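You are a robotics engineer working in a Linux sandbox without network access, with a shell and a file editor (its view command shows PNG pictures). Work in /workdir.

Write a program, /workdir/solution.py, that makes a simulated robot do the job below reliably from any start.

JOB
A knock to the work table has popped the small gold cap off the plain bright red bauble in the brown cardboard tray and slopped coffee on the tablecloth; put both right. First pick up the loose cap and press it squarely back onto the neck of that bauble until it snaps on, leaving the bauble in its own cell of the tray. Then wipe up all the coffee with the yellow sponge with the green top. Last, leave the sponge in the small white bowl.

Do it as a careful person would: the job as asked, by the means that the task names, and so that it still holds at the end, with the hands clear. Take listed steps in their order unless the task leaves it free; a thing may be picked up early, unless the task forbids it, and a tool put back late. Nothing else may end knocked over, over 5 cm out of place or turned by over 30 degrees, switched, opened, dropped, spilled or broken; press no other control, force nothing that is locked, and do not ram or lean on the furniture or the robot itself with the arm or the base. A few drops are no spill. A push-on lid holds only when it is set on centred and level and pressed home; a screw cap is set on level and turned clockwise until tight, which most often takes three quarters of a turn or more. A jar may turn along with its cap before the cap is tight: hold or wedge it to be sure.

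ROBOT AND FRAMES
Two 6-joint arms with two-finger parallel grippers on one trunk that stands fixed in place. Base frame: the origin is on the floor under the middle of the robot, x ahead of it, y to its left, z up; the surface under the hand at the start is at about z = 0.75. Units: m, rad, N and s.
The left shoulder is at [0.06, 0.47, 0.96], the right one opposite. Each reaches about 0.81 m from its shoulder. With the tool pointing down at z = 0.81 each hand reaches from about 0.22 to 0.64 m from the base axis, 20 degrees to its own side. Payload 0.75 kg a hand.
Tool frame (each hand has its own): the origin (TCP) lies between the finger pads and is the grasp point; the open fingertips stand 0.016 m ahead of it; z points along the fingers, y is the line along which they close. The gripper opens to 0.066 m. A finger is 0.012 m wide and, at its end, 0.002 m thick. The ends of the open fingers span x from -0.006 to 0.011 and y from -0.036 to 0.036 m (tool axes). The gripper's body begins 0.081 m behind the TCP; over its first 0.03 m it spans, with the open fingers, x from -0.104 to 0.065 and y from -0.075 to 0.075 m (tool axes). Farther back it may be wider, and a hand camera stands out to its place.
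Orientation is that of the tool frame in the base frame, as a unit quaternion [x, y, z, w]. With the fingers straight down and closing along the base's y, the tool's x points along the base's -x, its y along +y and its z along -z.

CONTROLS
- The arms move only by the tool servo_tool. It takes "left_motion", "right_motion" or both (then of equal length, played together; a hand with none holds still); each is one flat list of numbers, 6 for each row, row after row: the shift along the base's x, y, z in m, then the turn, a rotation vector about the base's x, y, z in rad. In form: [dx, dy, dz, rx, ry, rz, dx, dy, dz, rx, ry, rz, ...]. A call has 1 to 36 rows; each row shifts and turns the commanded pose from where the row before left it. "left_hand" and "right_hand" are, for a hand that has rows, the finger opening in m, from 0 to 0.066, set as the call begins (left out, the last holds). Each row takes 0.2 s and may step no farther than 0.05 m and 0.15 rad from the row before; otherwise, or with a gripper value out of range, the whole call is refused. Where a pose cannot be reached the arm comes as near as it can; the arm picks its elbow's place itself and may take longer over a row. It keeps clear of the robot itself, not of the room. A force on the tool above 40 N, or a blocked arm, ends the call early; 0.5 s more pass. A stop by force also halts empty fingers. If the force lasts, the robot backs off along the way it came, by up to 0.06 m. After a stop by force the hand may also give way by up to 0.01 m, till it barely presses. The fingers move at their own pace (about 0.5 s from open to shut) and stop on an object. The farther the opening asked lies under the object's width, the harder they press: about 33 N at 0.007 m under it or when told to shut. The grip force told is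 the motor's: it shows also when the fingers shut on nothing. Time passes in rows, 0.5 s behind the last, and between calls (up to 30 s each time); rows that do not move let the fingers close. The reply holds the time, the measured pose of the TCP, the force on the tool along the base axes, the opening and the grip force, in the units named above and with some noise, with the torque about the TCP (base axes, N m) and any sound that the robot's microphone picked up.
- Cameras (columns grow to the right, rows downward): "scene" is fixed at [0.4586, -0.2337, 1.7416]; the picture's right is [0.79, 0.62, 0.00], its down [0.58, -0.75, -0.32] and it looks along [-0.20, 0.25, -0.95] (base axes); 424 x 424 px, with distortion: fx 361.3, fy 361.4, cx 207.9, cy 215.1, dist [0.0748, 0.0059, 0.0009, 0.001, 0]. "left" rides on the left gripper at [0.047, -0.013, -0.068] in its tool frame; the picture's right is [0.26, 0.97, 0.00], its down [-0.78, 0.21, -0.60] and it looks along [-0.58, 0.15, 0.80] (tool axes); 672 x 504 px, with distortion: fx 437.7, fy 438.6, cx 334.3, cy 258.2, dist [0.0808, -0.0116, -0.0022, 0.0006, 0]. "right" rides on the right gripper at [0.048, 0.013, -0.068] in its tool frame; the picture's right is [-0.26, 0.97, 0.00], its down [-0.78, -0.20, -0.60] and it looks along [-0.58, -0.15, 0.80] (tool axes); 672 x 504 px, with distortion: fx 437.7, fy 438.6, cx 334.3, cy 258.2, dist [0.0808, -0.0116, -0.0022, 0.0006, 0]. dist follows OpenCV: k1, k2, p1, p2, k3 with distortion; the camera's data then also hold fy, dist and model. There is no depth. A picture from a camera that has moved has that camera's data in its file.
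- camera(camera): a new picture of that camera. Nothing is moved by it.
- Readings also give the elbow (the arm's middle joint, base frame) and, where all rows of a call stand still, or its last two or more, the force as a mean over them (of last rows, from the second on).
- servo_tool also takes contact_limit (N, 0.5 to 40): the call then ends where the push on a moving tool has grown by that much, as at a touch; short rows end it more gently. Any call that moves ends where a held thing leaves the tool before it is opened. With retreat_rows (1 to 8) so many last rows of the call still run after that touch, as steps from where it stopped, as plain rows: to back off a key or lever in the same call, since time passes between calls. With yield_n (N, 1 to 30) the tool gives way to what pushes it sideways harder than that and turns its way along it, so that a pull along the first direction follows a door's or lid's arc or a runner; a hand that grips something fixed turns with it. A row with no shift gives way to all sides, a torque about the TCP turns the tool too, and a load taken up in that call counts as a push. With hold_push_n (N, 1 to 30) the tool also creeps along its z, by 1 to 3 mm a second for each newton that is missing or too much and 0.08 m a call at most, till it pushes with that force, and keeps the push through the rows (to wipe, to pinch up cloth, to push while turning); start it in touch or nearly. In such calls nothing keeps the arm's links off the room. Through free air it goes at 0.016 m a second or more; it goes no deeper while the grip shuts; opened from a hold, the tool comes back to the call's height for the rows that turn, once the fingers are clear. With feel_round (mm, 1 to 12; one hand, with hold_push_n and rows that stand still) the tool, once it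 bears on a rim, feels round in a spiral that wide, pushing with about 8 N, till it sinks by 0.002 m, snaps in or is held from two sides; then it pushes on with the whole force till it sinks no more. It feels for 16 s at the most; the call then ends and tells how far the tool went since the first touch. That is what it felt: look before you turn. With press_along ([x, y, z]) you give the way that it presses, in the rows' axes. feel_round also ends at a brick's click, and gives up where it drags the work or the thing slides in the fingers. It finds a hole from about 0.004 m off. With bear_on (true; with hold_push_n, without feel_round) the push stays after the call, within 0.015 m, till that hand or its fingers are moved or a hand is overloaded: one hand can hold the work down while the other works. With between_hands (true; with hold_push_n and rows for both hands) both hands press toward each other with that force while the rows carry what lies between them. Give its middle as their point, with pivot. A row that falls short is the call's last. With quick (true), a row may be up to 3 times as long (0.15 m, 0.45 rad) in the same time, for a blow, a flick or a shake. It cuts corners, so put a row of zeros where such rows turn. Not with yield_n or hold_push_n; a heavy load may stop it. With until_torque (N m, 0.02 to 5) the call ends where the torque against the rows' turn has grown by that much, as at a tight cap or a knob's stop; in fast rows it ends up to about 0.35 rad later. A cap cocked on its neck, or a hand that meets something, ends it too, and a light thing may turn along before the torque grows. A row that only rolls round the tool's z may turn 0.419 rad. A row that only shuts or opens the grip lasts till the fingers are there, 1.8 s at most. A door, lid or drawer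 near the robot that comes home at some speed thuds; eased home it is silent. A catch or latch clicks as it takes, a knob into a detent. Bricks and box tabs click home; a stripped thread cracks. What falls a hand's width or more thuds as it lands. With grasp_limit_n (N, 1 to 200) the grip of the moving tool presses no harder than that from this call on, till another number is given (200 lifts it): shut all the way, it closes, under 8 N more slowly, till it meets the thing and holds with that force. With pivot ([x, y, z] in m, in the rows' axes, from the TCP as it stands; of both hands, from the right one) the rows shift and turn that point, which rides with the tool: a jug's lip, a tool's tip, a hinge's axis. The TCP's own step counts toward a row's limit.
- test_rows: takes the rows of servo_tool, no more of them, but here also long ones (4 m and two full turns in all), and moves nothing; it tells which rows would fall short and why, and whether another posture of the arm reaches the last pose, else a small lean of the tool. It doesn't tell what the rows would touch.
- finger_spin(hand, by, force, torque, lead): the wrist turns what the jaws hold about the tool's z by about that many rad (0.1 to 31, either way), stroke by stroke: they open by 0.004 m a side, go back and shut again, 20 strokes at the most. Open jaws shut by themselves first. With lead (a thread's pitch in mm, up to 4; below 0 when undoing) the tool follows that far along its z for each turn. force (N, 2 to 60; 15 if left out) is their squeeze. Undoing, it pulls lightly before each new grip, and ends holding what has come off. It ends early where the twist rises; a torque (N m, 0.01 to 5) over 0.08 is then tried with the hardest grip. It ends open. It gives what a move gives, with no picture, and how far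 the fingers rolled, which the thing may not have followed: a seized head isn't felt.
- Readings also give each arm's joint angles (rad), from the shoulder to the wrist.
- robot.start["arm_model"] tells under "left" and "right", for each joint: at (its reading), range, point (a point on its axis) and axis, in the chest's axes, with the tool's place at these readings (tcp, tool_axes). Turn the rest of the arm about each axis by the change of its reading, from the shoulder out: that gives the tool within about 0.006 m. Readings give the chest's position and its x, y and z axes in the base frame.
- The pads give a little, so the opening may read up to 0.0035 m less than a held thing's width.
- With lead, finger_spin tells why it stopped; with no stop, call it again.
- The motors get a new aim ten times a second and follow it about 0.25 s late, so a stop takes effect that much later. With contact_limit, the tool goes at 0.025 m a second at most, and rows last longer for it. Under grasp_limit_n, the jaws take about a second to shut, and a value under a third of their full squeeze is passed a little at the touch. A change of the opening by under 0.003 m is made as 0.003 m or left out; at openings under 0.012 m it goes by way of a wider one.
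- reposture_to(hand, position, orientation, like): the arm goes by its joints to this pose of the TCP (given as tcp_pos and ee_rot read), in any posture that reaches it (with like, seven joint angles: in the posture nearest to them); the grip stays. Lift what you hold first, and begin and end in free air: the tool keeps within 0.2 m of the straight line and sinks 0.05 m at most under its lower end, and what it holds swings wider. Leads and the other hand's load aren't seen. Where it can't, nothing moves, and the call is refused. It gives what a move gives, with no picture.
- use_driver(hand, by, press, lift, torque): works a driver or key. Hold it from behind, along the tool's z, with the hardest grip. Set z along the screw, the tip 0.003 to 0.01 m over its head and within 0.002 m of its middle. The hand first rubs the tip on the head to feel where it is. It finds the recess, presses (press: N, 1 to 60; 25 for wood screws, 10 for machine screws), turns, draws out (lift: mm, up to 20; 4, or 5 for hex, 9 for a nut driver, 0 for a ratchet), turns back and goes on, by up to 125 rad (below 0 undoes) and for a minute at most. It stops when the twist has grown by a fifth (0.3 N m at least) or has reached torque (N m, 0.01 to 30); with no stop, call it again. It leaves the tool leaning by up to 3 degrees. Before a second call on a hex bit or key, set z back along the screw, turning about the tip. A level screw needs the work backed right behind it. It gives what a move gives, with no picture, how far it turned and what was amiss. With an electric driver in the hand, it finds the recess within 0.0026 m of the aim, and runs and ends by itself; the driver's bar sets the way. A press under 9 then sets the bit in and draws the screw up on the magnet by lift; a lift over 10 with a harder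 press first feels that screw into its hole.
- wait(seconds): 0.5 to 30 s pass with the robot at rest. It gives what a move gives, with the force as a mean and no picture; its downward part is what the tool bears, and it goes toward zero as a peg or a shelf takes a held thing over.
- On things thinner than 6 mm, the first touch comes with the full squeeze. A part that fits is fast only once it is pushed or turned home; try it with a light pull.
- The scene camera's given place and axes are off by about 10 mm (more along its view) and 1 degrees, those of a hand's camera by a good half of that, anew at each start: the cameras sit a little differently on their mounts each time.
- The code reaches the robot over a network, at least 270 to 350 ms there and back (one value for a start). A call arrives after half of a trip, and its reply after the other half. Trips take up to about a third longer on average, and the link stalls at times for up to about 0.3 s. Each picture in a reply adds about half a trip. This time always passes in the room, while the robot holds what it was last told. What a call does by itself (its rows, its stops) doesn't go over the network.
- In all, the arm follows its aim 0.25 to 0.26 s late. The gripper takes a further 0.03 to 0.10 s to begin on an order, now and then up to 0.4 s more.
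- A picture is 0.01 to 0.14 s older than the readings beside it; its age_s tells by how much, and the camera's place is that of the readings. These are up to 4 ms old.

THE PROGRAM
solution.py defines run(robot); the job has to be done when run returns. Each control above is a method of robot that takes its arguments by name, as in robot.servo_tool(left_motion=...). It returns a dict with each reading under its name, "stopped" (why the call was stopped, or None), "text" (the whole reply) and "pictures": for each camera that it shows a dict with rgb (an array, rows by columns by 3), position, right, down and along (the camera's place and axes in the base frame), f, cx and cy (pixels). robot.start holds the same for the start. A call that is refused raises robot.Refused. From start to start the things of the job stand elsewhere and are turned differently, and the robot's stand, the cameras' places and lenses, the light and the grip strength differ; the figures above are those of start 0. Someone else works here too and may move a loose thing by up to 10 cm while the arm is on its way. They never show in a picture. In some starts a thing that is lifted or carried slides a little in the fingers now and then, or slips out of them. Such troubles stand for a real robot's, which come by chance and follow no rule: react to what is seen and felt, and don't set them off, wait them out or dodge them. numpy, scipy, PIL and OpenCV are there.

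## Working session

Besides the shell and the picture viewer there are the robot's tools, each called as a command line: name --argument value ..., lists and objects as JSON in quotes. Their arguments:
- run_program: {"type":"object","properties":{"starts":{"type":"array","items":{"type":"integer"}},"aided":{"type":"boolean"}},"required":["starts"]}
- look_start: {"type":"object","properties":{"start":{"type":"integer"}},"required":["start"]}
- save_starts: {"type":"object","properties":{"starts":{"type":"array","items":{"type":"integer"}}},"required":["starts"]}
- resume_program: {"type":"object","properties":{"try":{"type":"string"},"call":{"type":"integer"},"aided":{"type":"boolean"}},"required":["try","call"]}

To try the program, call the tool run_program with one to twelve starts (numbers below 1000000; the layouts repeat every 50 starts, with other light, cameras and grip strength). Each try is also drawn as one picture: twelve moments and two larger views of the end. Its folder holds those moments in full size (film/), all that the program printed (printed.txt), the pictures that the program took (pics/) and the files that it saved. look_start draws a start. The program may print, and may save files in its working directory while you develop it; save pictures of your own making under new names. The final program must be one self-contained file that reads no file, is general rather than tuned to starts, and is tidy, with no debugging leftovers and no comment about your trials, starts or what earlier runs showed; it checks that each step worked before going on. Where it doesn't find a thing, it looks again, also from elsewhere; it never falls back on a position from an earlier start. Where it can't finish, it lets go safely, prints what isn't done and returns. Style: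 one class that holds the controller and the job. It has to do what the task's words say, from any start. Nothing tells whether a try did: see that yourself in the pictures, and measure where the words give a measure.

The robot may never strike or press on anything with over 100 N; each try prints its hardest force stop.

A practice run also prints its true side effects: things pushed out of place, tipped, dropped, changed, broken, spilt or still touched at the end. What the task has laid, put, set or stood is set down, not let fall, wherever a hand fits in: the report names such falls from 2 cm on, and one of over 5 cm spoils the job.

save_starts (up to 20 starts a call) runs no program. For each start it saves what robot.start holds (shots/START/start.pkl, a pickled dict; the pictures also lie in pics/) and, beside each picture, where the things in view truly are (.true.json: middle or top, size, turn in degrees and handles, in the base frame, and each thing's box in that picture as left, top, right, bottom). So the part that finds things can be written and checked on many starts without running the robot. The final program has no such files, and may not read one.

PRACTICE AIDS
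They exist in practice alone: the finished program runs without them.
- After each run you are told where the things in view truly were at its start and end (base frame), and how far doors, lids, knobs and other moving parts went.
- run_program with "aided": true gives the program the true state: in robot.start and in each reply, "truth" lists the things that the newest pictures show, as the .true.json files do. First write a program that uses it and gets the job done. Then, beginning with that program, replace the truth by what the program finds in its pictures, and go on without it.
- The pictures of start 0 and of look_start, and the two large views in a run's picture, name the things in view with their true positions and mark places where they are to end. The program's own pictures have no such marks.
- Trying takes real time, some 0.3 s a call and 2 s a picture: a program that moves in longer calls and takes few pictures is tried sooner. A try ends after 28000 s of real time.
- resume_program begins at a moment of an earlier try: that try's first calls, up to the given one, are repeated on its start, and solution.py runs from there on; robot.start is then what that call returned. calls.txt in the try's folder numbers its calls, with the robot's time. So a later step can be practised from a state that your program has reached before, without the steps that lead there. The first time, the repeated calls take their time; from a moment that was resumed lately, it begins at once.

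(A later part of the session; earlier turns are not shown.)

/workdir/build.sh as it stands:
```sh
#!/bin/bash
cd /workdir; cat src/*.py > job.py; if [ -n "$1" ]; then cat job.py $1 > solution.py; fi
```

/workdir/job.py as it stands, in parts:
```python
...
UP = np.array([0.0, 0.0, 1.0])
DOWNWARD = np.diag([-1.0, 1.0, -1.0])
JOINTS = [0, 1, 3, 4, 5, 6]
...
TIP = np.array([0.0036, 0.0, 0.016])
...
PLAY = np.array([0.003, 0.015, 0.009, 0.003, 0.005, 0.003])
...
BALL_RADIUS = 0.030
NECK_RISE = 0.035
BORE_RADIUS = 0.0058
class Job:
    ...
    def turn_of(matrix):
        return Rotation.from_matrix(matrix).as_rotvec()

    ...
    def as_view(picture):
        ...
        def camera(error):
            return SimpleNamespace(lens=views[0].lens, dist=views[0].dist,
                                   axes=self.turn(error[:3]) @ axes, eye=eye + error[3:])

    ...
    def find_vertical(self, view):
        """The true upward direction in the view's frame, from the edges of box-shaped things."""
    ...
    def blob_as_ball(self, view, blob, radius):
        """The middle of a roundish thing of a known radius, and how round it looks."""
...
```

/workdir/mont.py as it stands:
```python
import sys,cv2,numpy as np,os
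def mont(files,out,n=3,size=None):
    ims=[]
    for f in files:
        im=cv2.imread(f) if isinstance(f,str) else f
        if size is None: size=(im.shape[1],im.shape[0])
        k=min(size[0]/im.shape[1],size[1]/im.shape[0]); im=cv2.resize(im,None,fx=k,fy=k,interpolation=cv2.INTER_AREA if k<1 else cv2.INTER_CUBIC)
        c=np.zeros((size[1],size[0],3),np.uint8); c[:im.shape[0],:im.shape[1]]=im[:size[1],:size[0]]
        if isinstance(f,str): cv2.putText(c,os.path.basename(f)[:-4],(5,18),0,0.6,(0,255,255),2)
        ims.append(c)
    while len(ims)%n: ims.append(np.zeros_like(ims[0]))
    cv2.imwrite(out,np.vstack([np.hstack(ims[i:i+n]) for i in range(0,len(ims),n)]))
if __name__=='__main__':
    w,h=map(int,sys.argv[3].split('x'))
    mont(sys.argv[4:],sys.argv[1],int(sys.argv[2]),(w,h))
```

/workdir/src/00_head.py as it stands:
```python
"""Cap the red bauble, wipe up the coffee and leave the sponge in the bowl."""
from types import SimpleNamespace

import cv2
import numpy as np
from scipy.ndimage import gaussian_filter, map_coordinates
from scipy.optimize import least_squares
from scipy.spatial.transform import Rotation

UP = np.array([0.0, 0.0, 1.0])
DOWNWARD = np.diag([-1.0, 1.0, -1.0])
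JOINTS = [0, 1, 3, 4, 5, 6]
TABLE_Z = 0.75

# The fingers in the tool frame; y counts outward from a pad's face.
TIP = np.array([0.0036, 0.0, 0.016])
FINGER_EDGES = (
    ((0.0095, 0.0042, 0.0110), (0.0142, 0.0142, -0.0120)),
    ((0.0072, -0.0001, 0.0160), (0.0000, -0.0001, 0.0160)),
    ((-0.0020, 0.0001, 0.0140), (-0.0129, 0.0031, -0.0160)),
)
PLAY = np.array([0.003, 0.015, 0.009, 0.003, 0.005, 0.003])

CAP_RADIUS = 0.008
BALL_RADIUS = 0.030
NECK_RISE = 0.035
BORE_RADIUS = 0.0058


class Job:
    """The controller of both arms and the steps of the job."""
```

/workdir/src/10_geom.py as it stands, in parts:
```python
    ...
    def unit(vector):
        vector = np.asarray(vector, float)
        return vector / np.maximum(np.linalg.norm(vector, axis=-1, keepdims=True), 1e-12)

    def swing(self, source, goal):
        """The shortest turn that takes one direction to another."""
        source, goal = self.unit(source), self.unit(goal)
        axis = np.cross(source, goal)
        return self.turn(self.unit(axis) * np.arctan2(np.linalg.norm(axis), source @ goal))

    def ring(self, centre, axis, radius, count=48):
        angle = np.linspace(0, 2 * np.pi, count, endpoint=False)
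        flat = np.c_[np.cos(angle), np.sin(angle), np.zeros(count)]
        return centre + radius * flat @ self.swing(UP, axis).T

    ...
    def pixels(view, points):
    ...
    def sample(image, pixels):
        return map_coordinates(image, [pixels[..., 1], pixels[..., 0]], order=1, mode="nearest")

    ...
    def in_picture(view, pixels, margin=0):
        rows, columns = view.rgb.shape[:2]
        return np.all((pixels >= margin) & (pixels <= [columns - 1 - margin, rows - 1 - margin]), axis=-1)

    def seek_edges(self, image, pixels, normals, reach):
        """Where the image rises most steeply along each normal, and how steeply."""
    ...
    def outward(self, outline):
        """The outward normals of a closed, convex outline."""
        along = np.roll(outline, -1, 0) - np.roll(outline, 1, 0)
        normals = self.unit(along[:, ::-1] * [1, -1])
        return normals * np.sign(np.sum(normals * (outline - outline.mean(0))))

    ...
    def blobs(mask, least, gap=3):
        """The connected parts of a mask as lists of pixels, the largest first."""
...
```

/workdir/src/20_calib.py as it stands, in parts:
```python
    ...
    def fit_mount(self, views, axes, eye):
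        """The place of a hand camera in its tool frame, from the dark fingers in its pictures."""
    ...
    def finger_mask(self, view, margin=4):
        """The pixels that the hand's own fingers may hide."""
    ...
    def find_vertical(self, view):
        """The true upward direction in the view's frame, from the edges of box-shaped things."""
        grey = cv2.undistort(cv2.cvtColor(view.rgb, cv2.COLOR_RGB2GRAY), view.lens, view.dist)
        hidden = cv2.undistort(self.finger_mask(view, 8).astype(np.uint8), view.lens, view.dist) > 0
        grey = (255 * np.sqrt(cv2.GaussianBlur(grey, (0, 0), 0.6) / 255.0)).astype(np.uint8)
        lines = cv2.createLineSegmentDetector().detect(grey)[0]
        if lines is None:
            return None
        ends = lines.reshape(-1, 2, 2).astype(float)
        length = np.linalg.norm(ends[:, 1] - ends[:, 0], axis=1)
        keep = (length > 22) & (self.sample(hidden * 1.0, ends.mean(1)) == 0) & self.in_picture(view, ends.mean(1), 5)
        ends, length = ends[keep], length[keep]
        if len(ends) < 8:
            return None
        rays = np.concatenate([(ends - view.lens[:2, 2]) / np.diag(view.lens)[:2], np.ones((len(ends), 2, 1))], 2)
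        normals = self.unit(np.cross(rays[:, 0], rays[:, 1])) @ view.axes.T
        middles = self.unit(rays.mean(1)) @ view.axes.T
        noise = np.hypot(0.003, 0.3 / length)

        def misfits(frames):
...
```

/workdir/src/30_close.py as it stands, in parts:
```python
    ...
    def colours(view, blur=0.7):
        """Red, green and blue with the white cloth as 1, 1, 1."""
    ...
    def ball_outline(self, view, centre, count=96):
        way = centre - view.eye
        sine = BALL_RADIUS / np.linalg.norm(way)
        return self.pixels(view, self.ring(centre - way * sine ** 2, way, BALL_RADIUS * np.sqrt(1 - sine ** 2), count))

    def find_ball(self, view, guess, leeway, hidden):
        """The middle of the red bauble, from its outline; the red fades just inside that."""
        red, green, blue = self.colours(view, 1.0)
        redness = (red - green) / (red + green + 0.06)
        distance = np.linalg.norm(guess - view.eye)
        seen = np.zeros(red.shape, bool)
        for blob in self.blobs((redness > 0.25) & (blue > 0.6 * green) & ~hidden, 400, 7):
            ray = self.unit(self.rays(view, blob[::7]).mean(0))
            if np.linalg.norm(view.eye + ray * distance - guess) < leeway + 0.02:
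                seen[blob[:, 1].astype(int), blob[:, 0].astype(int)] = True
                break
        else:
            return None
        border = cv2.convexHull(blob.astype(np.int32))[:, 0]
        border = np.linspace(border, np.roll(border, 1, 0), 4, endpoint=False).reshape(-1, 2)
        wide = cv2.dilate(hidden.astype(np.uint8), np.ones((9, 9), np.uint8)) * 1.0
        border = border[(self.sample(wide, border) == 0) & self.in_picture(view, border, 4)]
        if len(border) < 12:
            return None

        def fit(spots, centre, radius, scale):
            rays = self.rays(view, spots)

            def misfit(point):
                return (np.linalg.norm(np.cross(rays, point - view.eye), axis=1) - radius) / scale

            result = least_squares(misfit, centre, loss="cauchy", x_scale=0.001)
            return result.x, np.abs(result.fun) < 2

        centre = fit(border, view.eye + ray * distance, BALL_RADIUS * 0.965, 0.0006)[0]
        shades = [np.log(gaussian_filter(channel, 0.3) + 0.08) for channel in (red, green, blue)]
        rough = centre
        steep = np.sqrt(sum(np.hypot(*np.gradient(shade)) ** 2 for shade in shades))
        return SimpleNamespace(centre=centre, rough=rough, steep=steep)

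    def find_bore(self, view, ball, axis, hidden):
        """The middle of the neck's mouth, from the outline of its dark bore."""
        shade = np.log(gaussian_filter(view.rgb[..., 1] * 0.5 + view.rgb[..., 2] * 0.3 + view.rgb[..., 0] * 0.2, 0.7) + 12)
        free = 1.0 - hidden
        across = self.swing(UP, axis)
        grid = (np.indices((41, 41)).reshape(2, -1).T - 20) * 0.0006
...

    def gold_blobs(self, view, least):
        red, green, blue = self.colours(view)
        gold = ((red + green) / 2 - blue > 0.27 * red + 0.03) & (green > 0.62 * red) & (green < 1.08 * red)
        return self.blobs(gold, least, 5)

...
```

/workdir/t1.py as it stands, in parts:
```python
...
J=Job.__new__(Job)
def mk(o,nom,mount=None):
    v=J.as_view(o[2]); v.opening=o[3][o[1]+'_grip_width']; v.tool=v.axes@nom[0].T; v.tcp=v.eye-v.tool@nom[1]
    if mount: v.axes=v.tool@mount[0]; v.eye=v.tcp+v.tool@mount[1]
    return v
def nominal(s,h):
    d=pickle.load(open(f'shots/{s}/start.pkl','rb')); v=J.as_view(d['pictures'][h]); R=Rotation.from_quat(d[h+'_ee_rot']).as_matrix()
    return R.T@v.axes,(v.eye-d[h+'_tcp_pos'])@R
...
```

View /workdir/tmp/a.png

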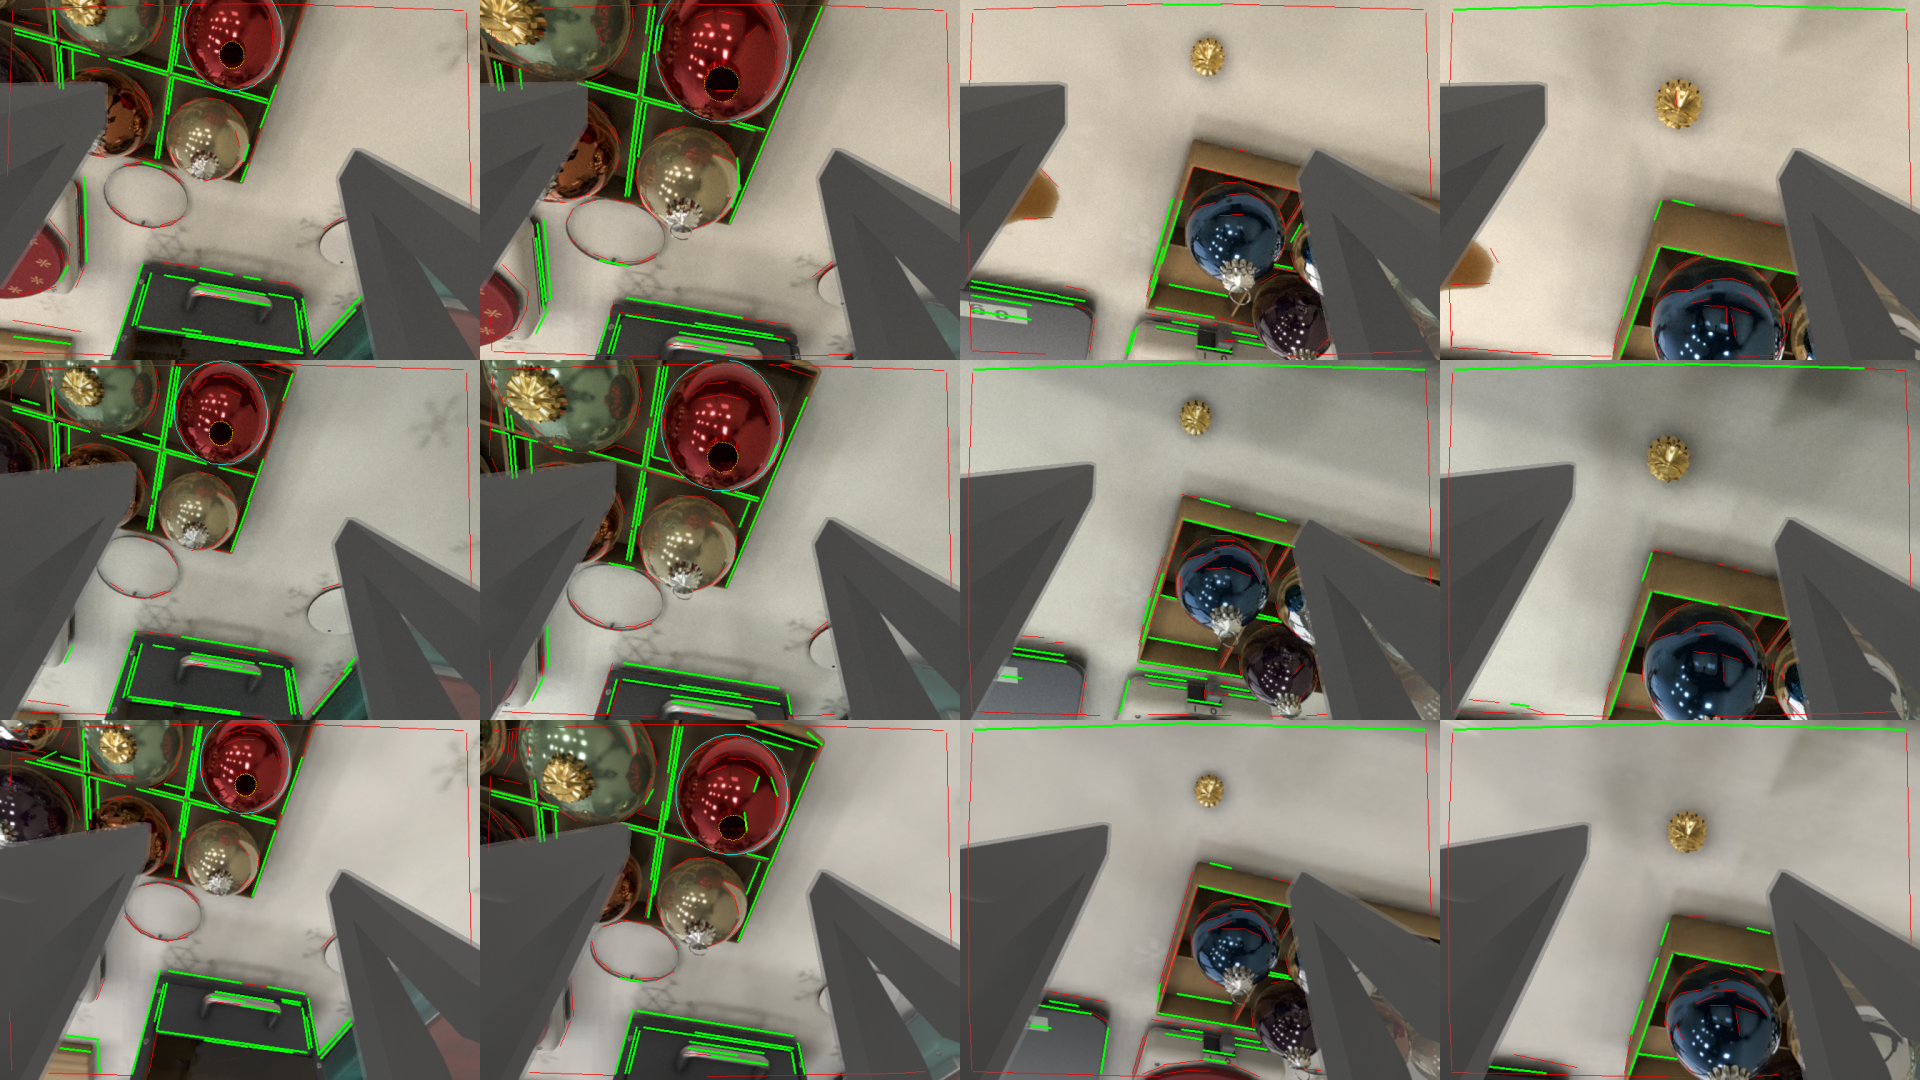

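```bash
cd /workdir; python3 - <<'E'
import re
p='src/20_calib.py'; s=open(p).read()
s=s.replace("""        hidden = cv2.undistort(self.finger_mask(view, 8).astype(np.uint8), view.lens, view.dist) > 0
""","""        clear = cv2.undistort(np.uint8(~self.finger_mask(view)), view.lens, view.dist)
        clear = cv2.erode(clear, np.ones((9, 9), np.uint8), borderValue=0) * 1.0
""")
s=s.replace("""        keep = (length > 22) & (self.sample(hidden * 1.0, ends.mean(1)) == 0) & self.in_picture(view, ends.mean(1), 5)
""","""        keep = (length > 22) & (self.sample(clear, ends.mean(1)) == 1)
""")
open(p,'w').write(s)
E
sed -i 's/^BORE_RADIUS = .*/BORE_RADIUS = 0.0062/' src/00_head.py; ./build.sh; python3 t1.py | grep -v mount | cut -c1-150
cat > t2.py <<'E'
from t1 import *
ims=[]
for run in sorted(glob.glob('runs/006_*')):
    s=int(run.split('start')[1]); out=pickle.load(open(run+'/out.pkl','rb')); nom=nominal(s,'left')
    m=J.fit_mount([mk(out[i],nom) for i in (1,2)],*nom); red=np.array(out[0][4][0]['centre'])-[0,0,.002]
    v=mk(out[8],nom,m[:2]); hid=J.finger_mask(v); b=J.find_ball(v,red,.02,hid)
    o=J.ball_outline(v,b.centre,450); n=J.outward(o); st=np.arange(-12,10,.25)
    P=o[None]+st[:,None,None]*n[None]
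    im=np.dstack([J.sample(v.rgb[...,c].astype(float),P) for c in (2,1,0)]); im=(255*(im/255)**.6).astype(np.uint8)
    im[48,::6]=(0,255,255)
    ims.append(cv2.resize(im,(900,176),interpolation=cv2.INTER_NEAREST))
mont(ims,'tmp/a.png',2)
E
python3 t2.py
```

```text
  red up [ 0.9  -0.16] doubt 0.20 yaw -0.6 t0.3 ball [ 1.2   0.69 -8.64] mouth [-1.53  0.61 37.31] axis [-3.4 -0.1] len 46.0 sh 0.89
  red up [ 0.58 -0.11] doubt 0.26 yaw -0.6 t0.3 ball [ 0.18  0.17 -4.41] mouth [-0.62  0.26 36.1 ] axis [-1.13  0.12] len 40.5 sh 0.81
  cap up [ 0.86 -0.77] doubt 0.57 yaw -0.2 t0.1 cap [-2.22  1.71  5.11] round 0.97
  cap up [ 6.5 -1.3] doubt 2.02 yaw 0.7 t0.1 cap [-3.03  0.9   6.25] round 0.93
  red up [-1.64  0.16] doubt 0.24 yaw -1.2 t0.2 ball [ 4.92 -4.51 -6.93] mouth [ 0.91 -4.01 39.59] axis [-4.93  0.61] len 46.7 sh 0.95
  red up [-1.65  0.24] doubt 0.31 yaw -1.2 t0.2 ball [ 3.07 -4.4  -5.23] mouth [ 0.65 -4.26 35.98] axis [-3.35  0.2 ] len 41.3 sh 0.88
  cap up [-0.5   0.59] doubt 0.47 yaw -0.9 t0.2 cap [-2.57 -7.49  1.62] round 0.97
  cap up [-0.67  0.34] doubt 0.62 yaw -1.0 t0.1 cap [-5.66 -7.06  4.58] round 0.95
  red up [ 0.43 -1.4 ] doubt 0.22 yaw 0.2 t0.2 ball [ 1.89  4.81 -7.56] mouth [ 1.64  4.24 31.2 ] axis [-0.37 -0.84] len 38.8 sh 0.97
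  red up [-0.02 -1.37] doubt 0.28 yaw 0.1 t0.3 ball [ 1.45  3.37 -5.02] mouth [ 1.18  2.65 33.28] axis [-0.41 -1.08] len 38.3 sh 0.75
  cap up [-1.36 -1.2 ] doubt 0.71 yaw 0.1 t0.1 cap [0.77 4.03 1.24] round 0.97
  cap up [ 0.54 -2.06] doubt 0.94 yaw 0.4 t0.1 cap [-1.62  1.94  4.97] round 0.93
  red up [-1.29 -2.78] doubt 0.28 yaw -3.7 t0.3 ball [ 4.9   7.23 -6.65] mouth [ 1.93  5.52 38.12] axis [-3.78 -2.17] len 44.9 sh 0.95
  red up [-0.88 -2.3 ] doubt 0.27 yaw -4.2 t0.3 ball [ 3.47  4.2  -5.16] mouth [ 2.19  2.63 34.82] axis [-1.83 -2.25] len 40.0 sh 0.81
  cap up [-2.21 -1.49] doubt 0.57 yaw -3.8 t0.2 cap [1.98 0.63 7.42] round 0.98
  cap up [-1.45 -1.38] doubt 0.50 yaw -4.2 t0.1 cap [-2.17 -1.42  5.28] round 0.95
  red up [-1.04 -2.49] doubt 0.22 yaw -4.0 t0.3 ball [ 5.56  6.77 -5.49] mouth [ 1.64  5.01 42.15] axis [-4.69 -2.12] len 47.8 sh 0.89
  red up [-0.76 -2.37] doubt 0.25 yaw -4.3 t0.2 ball [ 4.5   3.65 -4.37] mouth [ 2.4   1.88 36.9 ] axis [-2.92 -2.45] len 41.4 sh 0.86
  cap up [-2.02 -1.49] doubt 0.55 yaw -3.8 t0.2 cap [3.02 1.96 5.94] round 0.99
  cap up [-1.35 -1.71] doubt 0.56 yaw -4.1 t0.1 cap [-1.45 -0.5   6.81] round 0.94
  red up [3.57 0.08] doubt 0.22 yaw 4.2 t0.2 ball [-6.37  6.89 -9.13] mouth [-5.55  6.89 31.91] axis [ 1.15 -0.  ] len 41.0 sh 0.94
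  red up [ 3.71 -0.22] doubt 0.26 yaw 4.5 t0.2 ball [-4.16  6.97 -5.79] mouth [-1.44  8.14 28.59] axis [4.51 1.93] len 34.5 sh 0.98
  cap up [ 3.09 -2.02] doubt 0.68 yaw 3.9 t0.1 cap [-3.1  15.02  2.24] round 0.96
  cap up [ 3.46 -1.8 ] doubt 1.22 yaw 4.2 t0.1 cap [-1.41 12.6   4.17] round 0.95
  red up [ 1.48 -2.76] doubt 0.32 yaw 2.5 t0.2 ball [ 0.86 11.84 -6.72] mouth [ 0.89 10.34 32.52] axis [ 0.04 -2.2 ] len 39.3 sh 0.88
  red up [ 1.21 -2.68] doubt 0.29 yaw 2.2 t0.3 ball [ 0.87  8.08 -4.6 ] mouth [ 1.23  6.74 32.85] axis [ 0.55 -2.04] len 37.5 sh 0.69
  cap up [-0.33 -2.87] doubt 0.57 yaw 2.8 t0.1 cap [ 3.86 11.41  0.49] round 0.97
  cap up [-0.82 -2.51] doubt 1.37 yaw 2.1 t0.1 cap [0.36 7.51 4.13] round 0.95
  red up [1.33 1.98] doubt 0.20 yaw 2.5 t0.3 ball [-2.58 -5.67 -5.85] mouth [-4.   -3.79 37.33] axis [-1.89  2.49] len 43.2 sh 0.88
  red up [0.99 1.93] doubt 0.25 yaw 2.9 t0.3 ball [-1.74 -3.52 -4.63] mouth [-1.24 -1.59 32.15] axis [0.79 3.  ] len 36.8 sh 0.69
  cap up [1.78 1.28] doubt 0.57 yaw 2.4 t0.1 cap [-7.06 -1.77  7.06] round 0.96
  cap up [2.63 1.24] doubt 1.78 yaw 2.9 t0.1 cap [-6.01 -0.5   7.5 ] round 0.95
```

View /workdir/tmp/a.png

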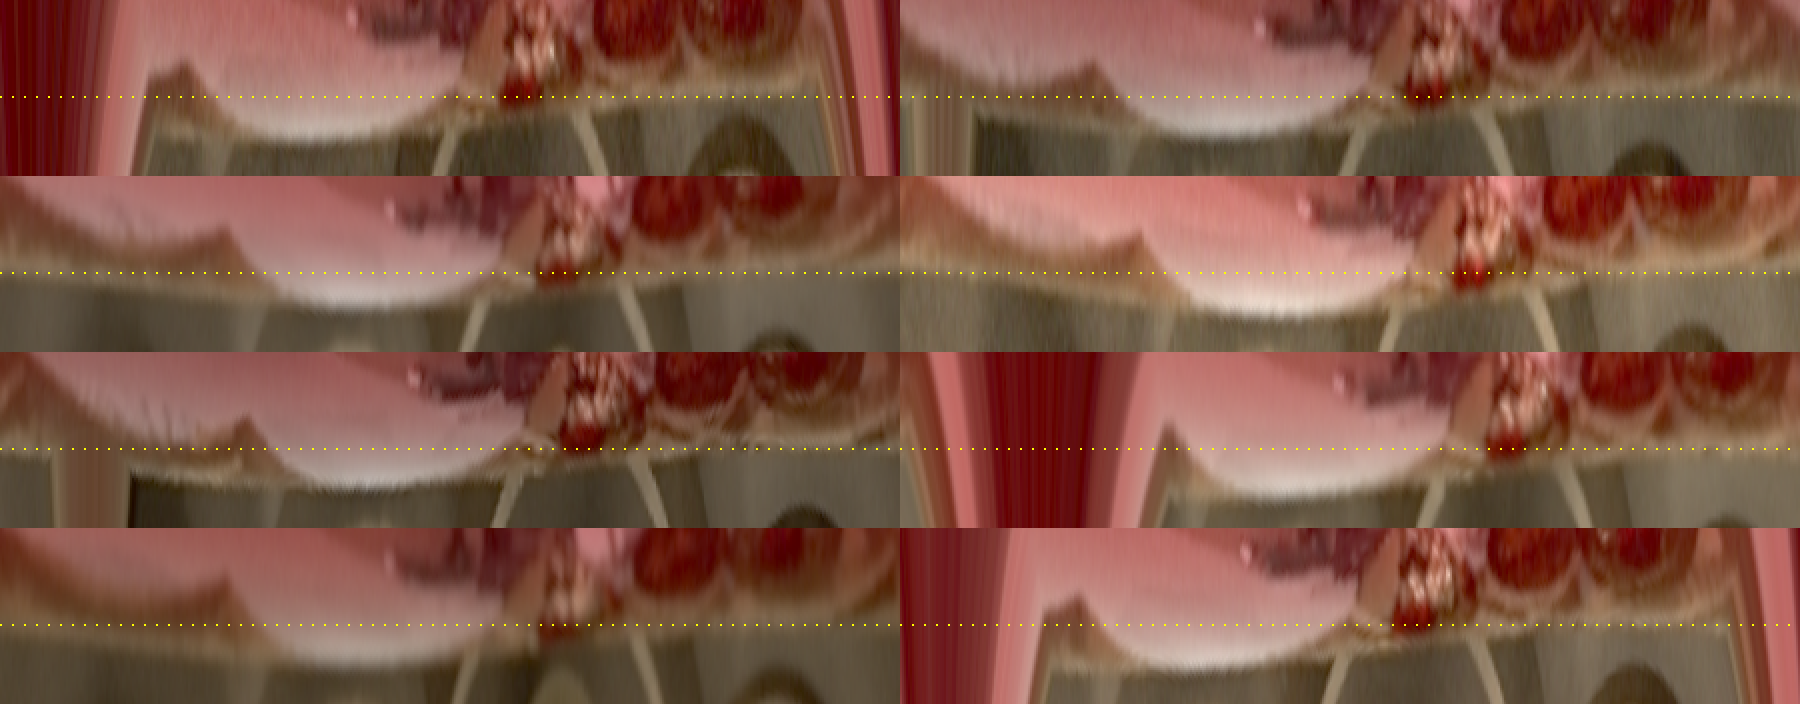

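```bash
cd /workdir; python3 - <<'E'
p='src/30_close.py'; s=open(p).read()
a=s.index("    def find_ball("); b=s.index("    def gold_blobs(")
s=s[:a]+'''    def find_ball(self, view, guess, leeway, hidden):
        """The middle of the red bauble: roughly from its red, then from its pale outline."""
        red, green, blue = self.colours(view, 0.8)
        redness = (red - green) / (red + green + 0.06)
        distance = np.linalg.norm(guess - view.eye)
        for blob in self.blobs((redness > 0.25) & (blue > 0.6 * green) & ~hidden, 400, 7):
            centre = view.eye + distance * self.unit(self.rays(view, blob[::7]).mean(0))
            if np.linalg.norm(centre - guess) < leeway + 0.02:
                break
        else:
            return None
        free = 1.0 - cv2.dilate(hidden.astype(np.uint8), np.ones((7, 7), np.uint8))

        def visible(spots):
            return (self.sample(free, spots) == 1) & self.in_picture(view, spots, 4)

        def fit(spots, start, radius, scale):
            rays = self.rays(view, spots)
            return least_squares(
                lambda point: (np.linalg.norm(np.cross(rays, point - view.eye), axis=1) - radius) / scale,
                start, loss="cauchy", x_scale=0.001)

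        border = cv2.convexHull(blob.astype(np.int32))[:, 0]
        border = border[visible(border)]
        if len(border) < 8:
            return None
        centre = fit(border, centre, 0.94 * BALL_RADIUS, 0.0006).x
        shade = -np.log((red + green) / 2 + 0.08)
        outline = self.ball_outline(view, centre, 180)
        normals = self.outward(outline)
        shifts = np.indices((17, 17, 17)).reshape(3, -1).T - 8.0
        spots = outline + normals * (shifts[:, :2] @ normals.T + shifts[:, 2:])[..., None]
        rise = self.sample(shade, spots + 1.5 * normals) - self.sample(shade, spots - 1.5 * normals)
        spots = spots[(np.clip(rise, -0.1, 0.25) * visible(spots)).sum(1).argmax()]
        centre = fit(spots, centre, BALL_RADIUS, 0.001).x
        for reach in (2.0, 1.5):
            outline = self.ball_outline(view, centre, 180)
            spots, steep = self.seek_edges(shade, outline, self.outward(outline), reach)
            keep = visible(spots) & (steep > 0.025)
            if keep.sum() < 40:
                return None
            result = fit(spots[keep], centre, BALL_RADIUS, 0.00015)
            centre = result.x
        share = np.sum(np.abs(result.fun) < 2) / len(outline)
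        return SimpleNamespace(centre=centre, share=share) if share > 0.25 else None

    def find_neck(self, view, ball, axis, hidden):
        """The way that the open neck points from the bauble's middle, from the outline of its dark bore."""
        shade = gaussian_filter(view.rgb @ [0.2, 0.5, 0.3], 0.7)
        logged = np.log(shade + 12)
        free = 1.0 - hidden
        frame = self.swing(UP, axis)

        def bore(lean, radius, count):
            way = frame @ self.unit([lean[0], lean[1], 1.0])
            return self.pixels(view, self.ring(ball + NECK_RISE * way, way, radius, count))

        leans = (np.indices((41, 41)).reshape(2, -1).T - 20) * 0.02
        mouths = ball + NECK_RISE * self.unit(np.c_[leans, np.ones(len(leans))]) @ frame.T
        circle = self.ring(np.zeros(3), axis, BORE_RADIUS, 24)
        inner = self.pixels(view, mouths[:, None] + 0.8 * circle)
        outer = self.pixels(view, mouths[:, None] + 1.2 * circle)
        rise = np.clip(self.sample(logged, outer) - self.sample(logged, inner), -0.5, 0.7)
        guess = np.r_[leans[np.sum(rise * self.sample(free, outer) * self.sample(free, inner), 1).argmax()], 1.0]
        for reach in (3, 2, 1.5):
            outline = bore(guess, guess[2] * BORE_RADIUS, 64)
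            normals = self.outward(outline)
            spots, steep = self.seek_edges(logged, outline, normals, reach)
            keep = (steep > 0.04) & (self.sample(free, spots) == 1) & self.in_picture(view, spots, 2)
            if keep.sum() < 20:
                return None
            fit = least_squares(
                lambda x: np.r_[np.sum((bore(x, x[2] * BORE_RADIUS, 64) - spots) * normals, axis=1)[keep],
                                (x[2] - 1) * 20], guess, loss="soft_l1", f_scale=0.3, x_scale=0.02)
            guess = fit.x
        share = np.sum(np.abs(fit.fun[:-1]) < 0.7) / 64
        if share < 0.3:
            return None
        return SimpleNamespace(axis=frame @ self.unit([guess[0], guess[1], 1.0]), share=share, size=guess[2])

'''+s[b:]
open(p,'w').write(s)
p='t1.py'; s=open(p).read()
a=s.index("            b=J.find_ball"); b=s.index("        else:\n            cap=")
s=s[:a]+'''            b=J.find_ball(v,red,.02,hid); n=J.find_neck(v,b.centre,UP,hid)
            txt+=' ball %s %.2f axis-up %s size %.2f sh %.2f'%((b.centre-red)*1e3,b.share,np.degrees(n.axis-r.up)[:2],n.size,n.share)
            cv2.polylines(im,[J.ball_outline(v,b.centre).round().astype(np.int32)],True,(255,255,0))
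'''+s[b:]
open(p,'w').write(s)
E
./build.sh; python3 t1.py | grep red | cut -c1-150
```

```text
  red up [ 0.9  -0.16] doubt 0.20 yaw -0.6 t0.3 ball [-1.78  0.88  0.61] 0.49 axis-up [ 0.26 -0.16] size 1.01 sh 0.89
  red up [ 0.58 -0.11] doubt 0.26 yaw -0.6 t0.3 ball [-0.94  0.72  0.5 ] 0.62 axis-up [ 0.3  -0.57] size 1.01 sh 0.83
  red up [-1.64  0.16] doubt 0.24 yaw -1.2 t0.2 ball [  5.97  -1.15 -14.05] 0.48 axis-up [ 3.06 -3.82] size 1.11 sh 0.97
  red up [-1.65  0.24] doubt 0.31 yaw -1.2 t0.3 ball [ 1.72 -3.97  0.07] 0.79 axis-up [ 0.46 -0.56] size 1.00 sh 0.92
  red up [ 0.43 -1.4 ] doubt 0.22 yaw 0.2 t0.2 ball [  5.59   9.79 -19.49] 0.40 axis-up [ 1.18 -4.66] size 1.08 sh 0.98
  red up [-0.02 -1.37] doubt 0.28 yaw 0.1 t0.3 ball [0.07 3.44 0.23] 0.91 axis-up [ 0.49 -0.46] size 0.99 sh 0.84
  red up [-1.29 -2.78] doubt 0.28 yaw -3.7 t0.3 ball [3.19 7.43 0.45] 0.84 axis-up [0.75 0.06] size 1.01 sh 0.97
  red up [-0.88 -2.3 ] doubt 0.27 yaw -4.2 t0.2 ball [ 2.42  4.42 -0.16] 0.89 axis-up [ 0.5  -0.66] size 1.00 sh 0.91
  red up [-1.04 -2.49] doubt 0.22 yaw -4.0 t0.3 ball [  6.84  10.61 -13.08] 0.42 axis-up [ 2.76 -3.94] size 1.13 sh 0.92
  red up [-0.76 -2.37] doubt 0.25 yaw -4.3 t0.2 ball [3.21 3.83 0.36] 0.77 axis-up [ 0.4  -0.41] size 1.01 sh 0.88
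  red up [3.57 0.08] doubt 0.22 yaw 4.2 t0.2 ball [-8.69  6.77  0.77] 0.47 axis-up [ 0.16 -0.45] size 0.99 sh 0.97
  red up [ 3.71 -0.22] doubt 0.26 yaw 4.5 t0.2 ball [-5.54  6.91  0.74] 0.63 axis-up [-0.3   0.06] size 0.96 sh 0.95
  red up [ 1.48 -2.76] doubt 0.32 yaw 2.5 t0.3 ball [-1.4  11.71  1.72] 0.81 axis-up [-0.16 -0.31] size 0.98 sh 0.89
  red up [ 1.21 -2.68] doubt 0.29 yaw 2.2 t0.3 ball [-1.01  8.01  1.13] 0.87 axis-up [-0.   -0.43] size 0.98 sh 0.83
  red up [1.33 1.98] doubt 0.20 yaw 2.5 t0.3 ball [-4.48 -4.86  1.34] 0.51 axis-up [-0.04 -0.21] size 1.01 sh 0.95
  red up [0.99 1.93] doubt 0.25 yaw 2.9 t0.3 ball [-3.17 -3.01  0.64] 0.67 axis-up [ 0.21 -0.28] size 0.98 sh 0.67
```

```bash
cd /workdir; python3 - <<'E'
p='src/30_close.py'; s=open(p).read()
s=s.replace('''            return least_squares(
                lambda point: (np.linalg.norm(np.cross(rays, point - view.eye), axis=1) - radius) / scale,
                start, loss="cauchy", x_scale=0.001)
''','''            return least_squares(
                lambda point: np.r_[(np.linalg.norm(np.cross(rays, point - view.eye), axis=1) - radius) / scale,
                                    (point[2] - guess[2]) * 1e4 * scale ** 0.5 * (scale > 0.0005)],
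                start, loss="cauchy", x_scale=0.001)
''')
a=s.index("        def fit(spots, start, radius, scale):"); b=s.index("        for reach in (2.0, 1.5):")
s=s[:a]+'''        def fit(spots, start):
            rays = self.rays(view, spots)
            return least_squares(
                lambda point: (np.linalg.norm(np.cross(rays, point - view.eye), axis=1) - BALL_RADIUS) / 0.00015,
                start, loss="cauchy", x_scale=0.001)

        shade = -np.log((red + green) / 2 + 0.08)
        tint = gaussian_filter(np.clip(redness, 0.1, 0.35), 1.5)
        for step, count, gap in ((3.0, 60, 3.5), (1.0, 120, 1.5)):
            outline = self.ball_outline(view, centre, count)
            normals = self.outward(outline)
            shifts = step * (np.indices((19, 19, 11)).reshape(3, -1).T - [9, 9, 5])
            spots = outline + normals * (shifts[:, :2] @ normals.T + shifts[:, 2:])[..., None]
            rise = self.sample(shade, spots + gap * normals) - self.sample(shade, spots - gap * normals)
            inner = spots - 0.12 * (outline - outline.mean(0))
            fading = self.sample(tint, inner) - self.sample(tint, spots + gap * normals)
            spots = spots[((np.clip(rise, -0.1, 0.25) + 0.6 * fading) * visible(spots)).sum(1).argmax()]
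            centre = fit(spots, centre).x
'''+s[b:]
s=s.replace("fit(spots[keep], centre, BALL_RADIUS, 0.00015)","fit(spots[keep], centre)")
open(p,'w').write(s)
E
./build.sh; python3 t1.py | grep red | cut -c1-150
```

```text
  red up [ 0.9  -0.16] doubt 0.20 yaw -0.6 t0.3 ball [-1.78  0.87  0.61] 0.50 axis-up [ 0.26 -0.15] size 1.01 sh 0.88
  red up [ 0.58 -0.11] doubt 0.26 yaw -0.6 t0.3 ball [-0.94  0.71  0.5 ] 0.62 axis-up [ 0.31 -0.54] size 1.01 sh 0.81
  red up [-1.64  0.16] doubt 0.24 yaw -1.2 t0.3 ball [ 2.77 -3.93  0.98] 0.66 axis-up [ 0.47 -0.1 ] size 1.02 sh 0.97
  red up [-1.65  0.24] doubt 0.31 yaw -1.2 t0.2 ball [ 1.73 -3.97  0.09] 0.78 axis-up [ 0.45 -0.56] size 1.00 sh 0.91
  red up [ 0.43 -1.4 ] doubt 0.22 yaw 0.2 t0.3 ball [-0.09  4.74  0.94] 0.63 axis-up [ 0.01 -0.3 ] size 0.97 sh 0.98
  red up [-0.02 -1.37] doubt 0.28 yaw 0.1 t0.3 ball [0.07 3.44 0.22] 0.91 axis-up [ 0.5  -0.44] size 0.99 sh 0.86
  red up [-1.29 -2.78] doubt 0.28 yaw -3.7 t0.3 ball [3.19 7.43 0.45] 0.83 axis-up [0.73 0.06] size 1.01 sh 0.95
  red up [-0.88 -2.3 ] doubt 0.27 yaw -4.2 t0.3 ball [ 2.42  4.42 -0.18] 0.89 axis-up [ 0.51 -0.66] size 1.00 sh 0.91
  red up [-1.04 -2.49] doubt 0.22 yaw -4.0 t0.3 ball [3.71 7.07 1.06] 0.65 axis-up [ 0.71 -0.07] size 1.04 sh 0.97
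  red up [-0.76 -2.37] doubt 0.25 yaw -4.3 t0.2 ball [3.21 3.83 0.36] 0.77 axis-up [ 0.4  -0.42] size 1.01 sh 0.88
  red up [3.57 0.08] doubt 0.22 yaw 4.2 t0.2 ball [-8.69  6.77  0.74] 0.46 axis-up [ 0.17 -0.46] size 0.99 sh 0.97
  red up [ 3.71 -0.22] doubt 0.26 yaw 4.5 t0.2 ball [-5.54  6.91  0.76] 0.63 axis-up [-0.3   0.06] size 0.96 sh 0.94
  red up [ 1.48 -2.76] doubt 0.32 yaw 2.5 t0.3 ball [-1.41 11.7   1.74] 0.80 axis-up [-0.16 -0.3 ] size 0.98 sh 0.91
  red up [ 1.21 -2.68] doubt 0.29 yaw 2.2 t0.3 ball [-1.01  8.01  1.13] 0.87 axis-up [-0.01 -0.43] size 0.98 sh 0.84
  red up [1.33 1.98] doubt 0.20 yaw 2.5 t0.3 ball [-4.45 -4.85  1.27] 0.52 axis-up [-0.03 -0.22] size 1.01 sh 0.92
  red up [0.99 1.93] doubt 0.25 yaw 2.9 t0.2 ball [-3.17 -3.01  0.64] 0.67 axis-up [ 0.23 -0.27] size 0.98 sh 0.62
```

```bash
cd /workdir
cat > src/05_init.py <<'E'
    def __init__(self, robot):
        self.robot = robot
        self.now = dict(robot.start)
        self.arms = {hand: self.make_arm(hand) for hand in ("left", "right")}

    def make_arm(self, hand):
        start = self.robot.start
        model, chest = start["arm_model"][hand], np.array(start["chest position"])
        position, axes = self.reading(hand)
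        view = self.as_view(start["pictures"][hand])
        mount = (axes.T @ view.axes, (view.eye - position) @ axes)
        return SimpleNamespace(
            zero=np.array(model["at"])[JOINTS], points=np.array(model["point"])[JOINTS] + chest,
            hinges=self.unit(np.array(model["axis"])[JOINTS]), tcp=np.array(model["tcp"]) + chest,
            tool=Rotation.from_matrix(np.array(model["tool_axes"]).T).as_matrix(),
            aim=(position, axes), lag=np.c_[np.zeros(6), PLAY],
            doubt=np.tile(np.diag([0.008, 0.002]) ** 2, (6, 1, 1)),
            given_mount=mount, mount=mount, fix=np.eye(3))

E
cat > src/15_arm.py <<'E'
    # ------------------------------------------------------------- the arms

    def reading(self, hand):
        return (np.array(self.now[hand + "_tcp_pos"], float),
                Rotation.from_quat(self.now[hand + "_ee_rot"]).as_matrix())

    def pose(self, hand):
        """The fingertips' middle and the tool's axes, with the lean that the camera has shown."""
        position, axes = self.reading(hand)
        axes = self.arms[hand].fix @ axes
        return position + axes @ TIP, axes

    def opening(self, hand):
        return self.now[hand + "_grip_width"]

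    def forward(self, arm, angles):
        rotation, shift, hinges, points = np.eye(3), np.zeros(3), [], []
        for hinge, point, angle in zip(arm.hinges, arm.points, angles - arm.zero):
            hinge, point = rotation @ hinge, rotation @ point + shift
            step = self.turn(hinge * angle)
            rotation, shift = step @ rotation, step @ (shift - point) + point
            hinges.append(hinge)
            points.append(point)
        position = rotation @ arm.tcp + shift
        jacobian = np.vstack([np.cross(hinges, position - np.array(points)).T, np.array(hinges).T])
        return position, rotation @ arm.tool, jacobian

    def inverse(self, arm, position, axes, angles):
        for _ in range(12):
            here, facing, jacobian = self.forward(arm, angles)
            error = np.r_[position - here, self.turn_of(axes @ facing.T)]
            if np.abs(error).max() < 1e-6:
                break
            step = np.linalg.solve(jacobian.T @ jacobian + 1e-6 * np.eye(6), jacobian.T @ error)
            angles = angles + np.clip(step, -0.3, 0.3)
        return angles

    def joints(self, hand):
        coarse = np.array(self.now[hand + "_joint angles"], float)[JOINTS]
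        return self.inverse(self.arms[hand], *self.reading(hand), coarse)

    def send(self, hand, aims, **options):
        """Play a list of commanded poses; False if the robot ended the call early."""
        arm = self.arms[hand]
        rows = []
        for position, axes in aims:
            step = np.r_[position - arm.aim[0], self.turn_of(axes @ arm.aim[1].T)]
            parts = 1 + int(max(np.linalg.norm(step[:3]) / 0.049, np.linalg.norm(step[3:]) / 0.148))
            rows += [step / parts] * parts
            arm.aim = (position, axes)
        for first in range(0, len(rows), 36):
            motion = [float(value) for value in np.ravel(rows[first:first + 36])]
            self.now.update(self.robot.servo_tool(**{hand + "_motion": motion}, **options))
            if self.now["stopped"]:
                self.lose_aim(hand)
                return False
        return True

    def lose_aim(self, hand):
        """After a stop the commanded pose is known only to lie near the tool."""
        arm = self.arms[hand]
        arm.aim = self.forward(arm, self.joints(hand) + arm.lag[:, 0])[:2]
        arm.doubt[:, 0, 0] += 0.012 ** 2

    def follow(self, hand, poses, learn=True, rest=True, **options):
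        """Lead the fingertips through poses, a row for each, making up for each joint's friction."""
        arm = self.arms[hand]
        first = angles = self.joints(hand)
        lead, aims = np.zeros(6), []
        for tip, axes in poses:
            before, angles = angles, self.inverse(arm, tip - axes @ TIP, arm.fix.T @ axes, angles)
            lead = np.clip(lead + (angles - before) / 0.0007, -1, 1)
            aims.append(self.forward(arm, angles + arm.lag[:, 0] + lead * arm.lag[:, 1])[:2])
        if rest:
            aims += [aims[-1]] * 2 + [self.forward(arm, angles + arm.lag[:, 0])[:2]]
        if not self.send(hand, aims, **options):
            return False
        travel = np.abs(angles - first).max()
        arm.doubt += np.diag([0.0002 + 0.01 * travel, 0.0001 + 0.002 * travel]) ** 2
        for joint, miss in enumerate(angles - self.joints(hand)):
            if learn and rest and abs(lead[joint]) > 0.9 and abs(miss) < 0.03:
                sense, doubt = np.array([1.0, lead[joint]]), arm.doubt[joint]
                gain = doubt @ sense / (sense @ doubt @ sense + (0.001 + 0.01 * travel) ** 2)
                arm.lag[joint] += gain * miss
                doubt -= np.outer(gain, sense @ doubt)
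        arm.lag[:, 1] = np.clip(arm.lag[:, 1], 0.3 * PLAY, 1.8 * PLAY)
        return True

    def line(self, start, goal, step):
        """Poses along a straight way that begins and ends gently."""
        shift, turn = goal[0] - start[0], self.turn_of(goal[1] @ start[1].T)
        count = 2 + int(max(np.linalg.norm(shift) / step, np.linalg.norm(turn) / 0.09))
        shares = (1 - np.cos(np.pi * np.arange(1, count + 1) / count)) / 2
        return [(start[0] + share * shift, self.turn(share * turn) @ start[1]) for share in shares]

    def move(self, hand, tip, axes=None, step=0.025, **options):
        start = self.pose(hand)
        goal = (np.array(tip, float), start[1] if axes is None else axes)
        return self.follow(hand, self.line(start, goal, step), **options)

    def grip(self, hand, opening, force=None):
        options = {hand + "_hand": float(opening)}
        if force:
            options["grasp_limit_n"] = force
        self.send(hand, [self.arms[hand].aim] * (7 if force else 3), **options)
        return self.opening(hand)

    def look(self, camera):
        return self.placed(self.robot.camera(camera=camera)["pictures"][camera], camera)

    def placed(self, picture, camera):
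        """A picture with the best known place of its camera."""
        view = self.as_view(picture)
        if camera in self.arms:
            axes, eye = self.arms[camera].given_mount
            view.read_tool = view.axes @ axes.T
            view.tcp = view.eye - view.read_tool @ eye
            view.opening = self.opening(camera)
            self.relocate(view, camera)
        return view

    def relocate(self, view, hand):
        arm = self.arms[hand]
        view.tool = arm.fix @ view.read_tool
        view.axes = view.tool @ arm.mount[0]
        view.eye = view.tcp + view.tool @ arm.mount[1]

E
cat > devbase.py <<'E'

import pickle
np.set_printoptions(linewidth=200,suppress=True,precision=1)
class Dev(Job):
    verbose=True
    def __init__(s,robot):
        s.views=[]; super().__init__(robot)
    def follow(s,hand,poses,**k):
        r=super().follow(hand,poses,**k)
        if s.verbose:
            p,R=s.pose(hand); print('  mv t%.0f'%s.now['time_s'],hand[0],p*1e3,'err',(p-poses[-1][0])*1e3,np.degrees(s.turn_of(R@poses[-1][1].T)),'F',np.array(s.now[hand+'_force']),'w %.1f g %.0f'%(s.opening(hand)*1e3,s.now[hand+'_grip_force']),s.now['stopped'] or '',s.sound())
        return r
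    def sound(s):
        return ' '.join(l for l in s.now['text'].split('\n') if not l.startswith(('left','right','chest','time_s')))
    def look(s,c):
        v=super().look(c); s.views.append((c,s.now['time_s'],v)); return v
    def tru(s,name,near):
        T=s.now.get('truth') or []
        T=[t for t in T if t['name']==name]
        if not T: return None
        t=min(T,key=lambda t:np.linalg.norm(np.array(t['centre'])-near)); return t['centre'],t.get('tilt')
    def dump(s): pickle.dump(s.views,open('views.pkl','wb'))
E
cat devbase.py > dev.py; cat >> dev.py <<'E'
def run(robot):
    J=Dev(robot); h='left'; arm=J.arms[h]
    try:
        red=np.array(robot.start['truth'][0]['centre'])-[0,0,.002]; cap=red+[-.084,-.258,-.034]
        J.move('right',[.25,-.5,1.03],DOWNWARD)
        v0=J.placed(robot.start['pictures'][h],h)
        J.move(h,cap+[-.01,0,.13],DOWNWARD); v=J.look(h)
        arm.mount=J.fit_mount([v0,v],*arm.given_mount)[:2]; J.relocate(v,h)
        r=J.find_vertical(v); print('up',np.degrees(r.up[:2]),np.degrees(r.doubt)); arm.fix=J.swing(r.up,UP)@arm.fix; J.relocate(v,h)
        def findcap(v):
            c=min((J.blob_as_ball(v,b,.008) for b in J.gold_blobs(v,200)),key=lambda c:np.linalg.norm(c[0]-cap))[0]
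            d=c-v.eye; p=v.eye+d*(cap[2]+.004-v.eye[2])/d[2]; print('cap',c*1e3,p*1e3); return p-[0,0,.004]
        cap=findcap(v)
        J.move(h,cap+[0,0,.04],DOWNWARD,left_hand=.04); v2=J.look(h)
        m=J.fit_mount([v0,v,v2],*arm.given_mount); arm.mount=m[:2]; print('mount',m[2]); J.relocate(v2,h); cap=findcap(v2)
        J.move(h,cap+[0,0,.015],DOWNWARD); cap=findcap(J.look(h))
        J.move(h,cap+[0,0,.0025],DOWNWARD); cap=findcap(J.look(h))
        J.move(h,cap+[0,0,.0025],DOWNWARD); cap=findcap(J.look(h))
        print('grip',J.grip(h,0,12),J.now['left_grip_force'],J.sound()); J.look(h)
        p,R=J.pose(h); held=R.T@(cap-p); held[1]=0; print('held',held*1e3,J.tru('bauble cap',cap))
        J.move(h,cap+[0,0,.12],DOWNWARD); J.look(h); print(J.tru('bauble cap',J.pose(h)[0]))
        J.move(h,red+[0,0,.09],DOWNWARD)
        def see():
            v=J.look(h); hid=J.finger_mask(v)
            c=v.tcp+v.tool@(TIP+held); m=np.zeros(hid.shape,np.uint8)
            cv2.fillConvexPoly(m,cv2.convexHull(J.pixels(v,np.vstack([J.ring(c,UP,.009),J.ring(c+[0,0,.012],UP,.009)])).astype(np.int32)),1); hid|=m>0
            b=J.find_ball(v,red,.02,hid); n=b and J.find_neck(v,b.centre,UP,hid)
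            print('ball',b and (b.centre*1e3,b.share),'neck',n and (np.degrees(n.axis[:2]),n.share,n.size), 'cap-ball',b and (c-b.centre)*1e3)
            return v,b,n
        v,b,n=see(); r=J.find_vertical(v); print('up',np.degrees(r.up[:2]),np.degrees(r.doubt)); arm.fix=J.swing(r.up,UP)@arm.fix; J.relocate(v,h)
        J.move(h,b.centre+[0,0,.075],DOWNWARD)
        v,b,n=see(); axis=n.axis
        for gap in (.02,.008,.003,.003):
            J.move(h,b.centre+axis*NECK_RISE+[0,0,gap]-DOWNWARD@held,DOWNWARD)
            v,b,n=see()
        goal=b.centre+axis*NECK_RISE-DOWNWARD@held
        for gap in (0,-.002,-.004,-.006,-.008,-.011,-.014,-.018):
            J.move(h,goal+[0,0,gap],DOWNWARD,learn=False,rest=False)
            J.now.update(robot.wait(seconds=.5)); print('gap',gap,'p',(J.pose(h)[0]-goal)*1e3,'F',J.now['left_force'],J.sound(),J.tru('bauble cap',red+[0,0,.04]),J.tru('plain bauble',red)); see()
        J.move(h,J.pose(h)[0],DOWNWARD,learn=False)
        J.grip(h,.035); J.look(h)
        J.move(h,red+[0,0,.1],DOWNWARD); J.look(h); print(J.tru('bauble cap',red+[0,0,.04]),J.tru('plain bauble',red))
    finally: J.dump()
E
./build.sh dev.py
```

```text
(no output)
```

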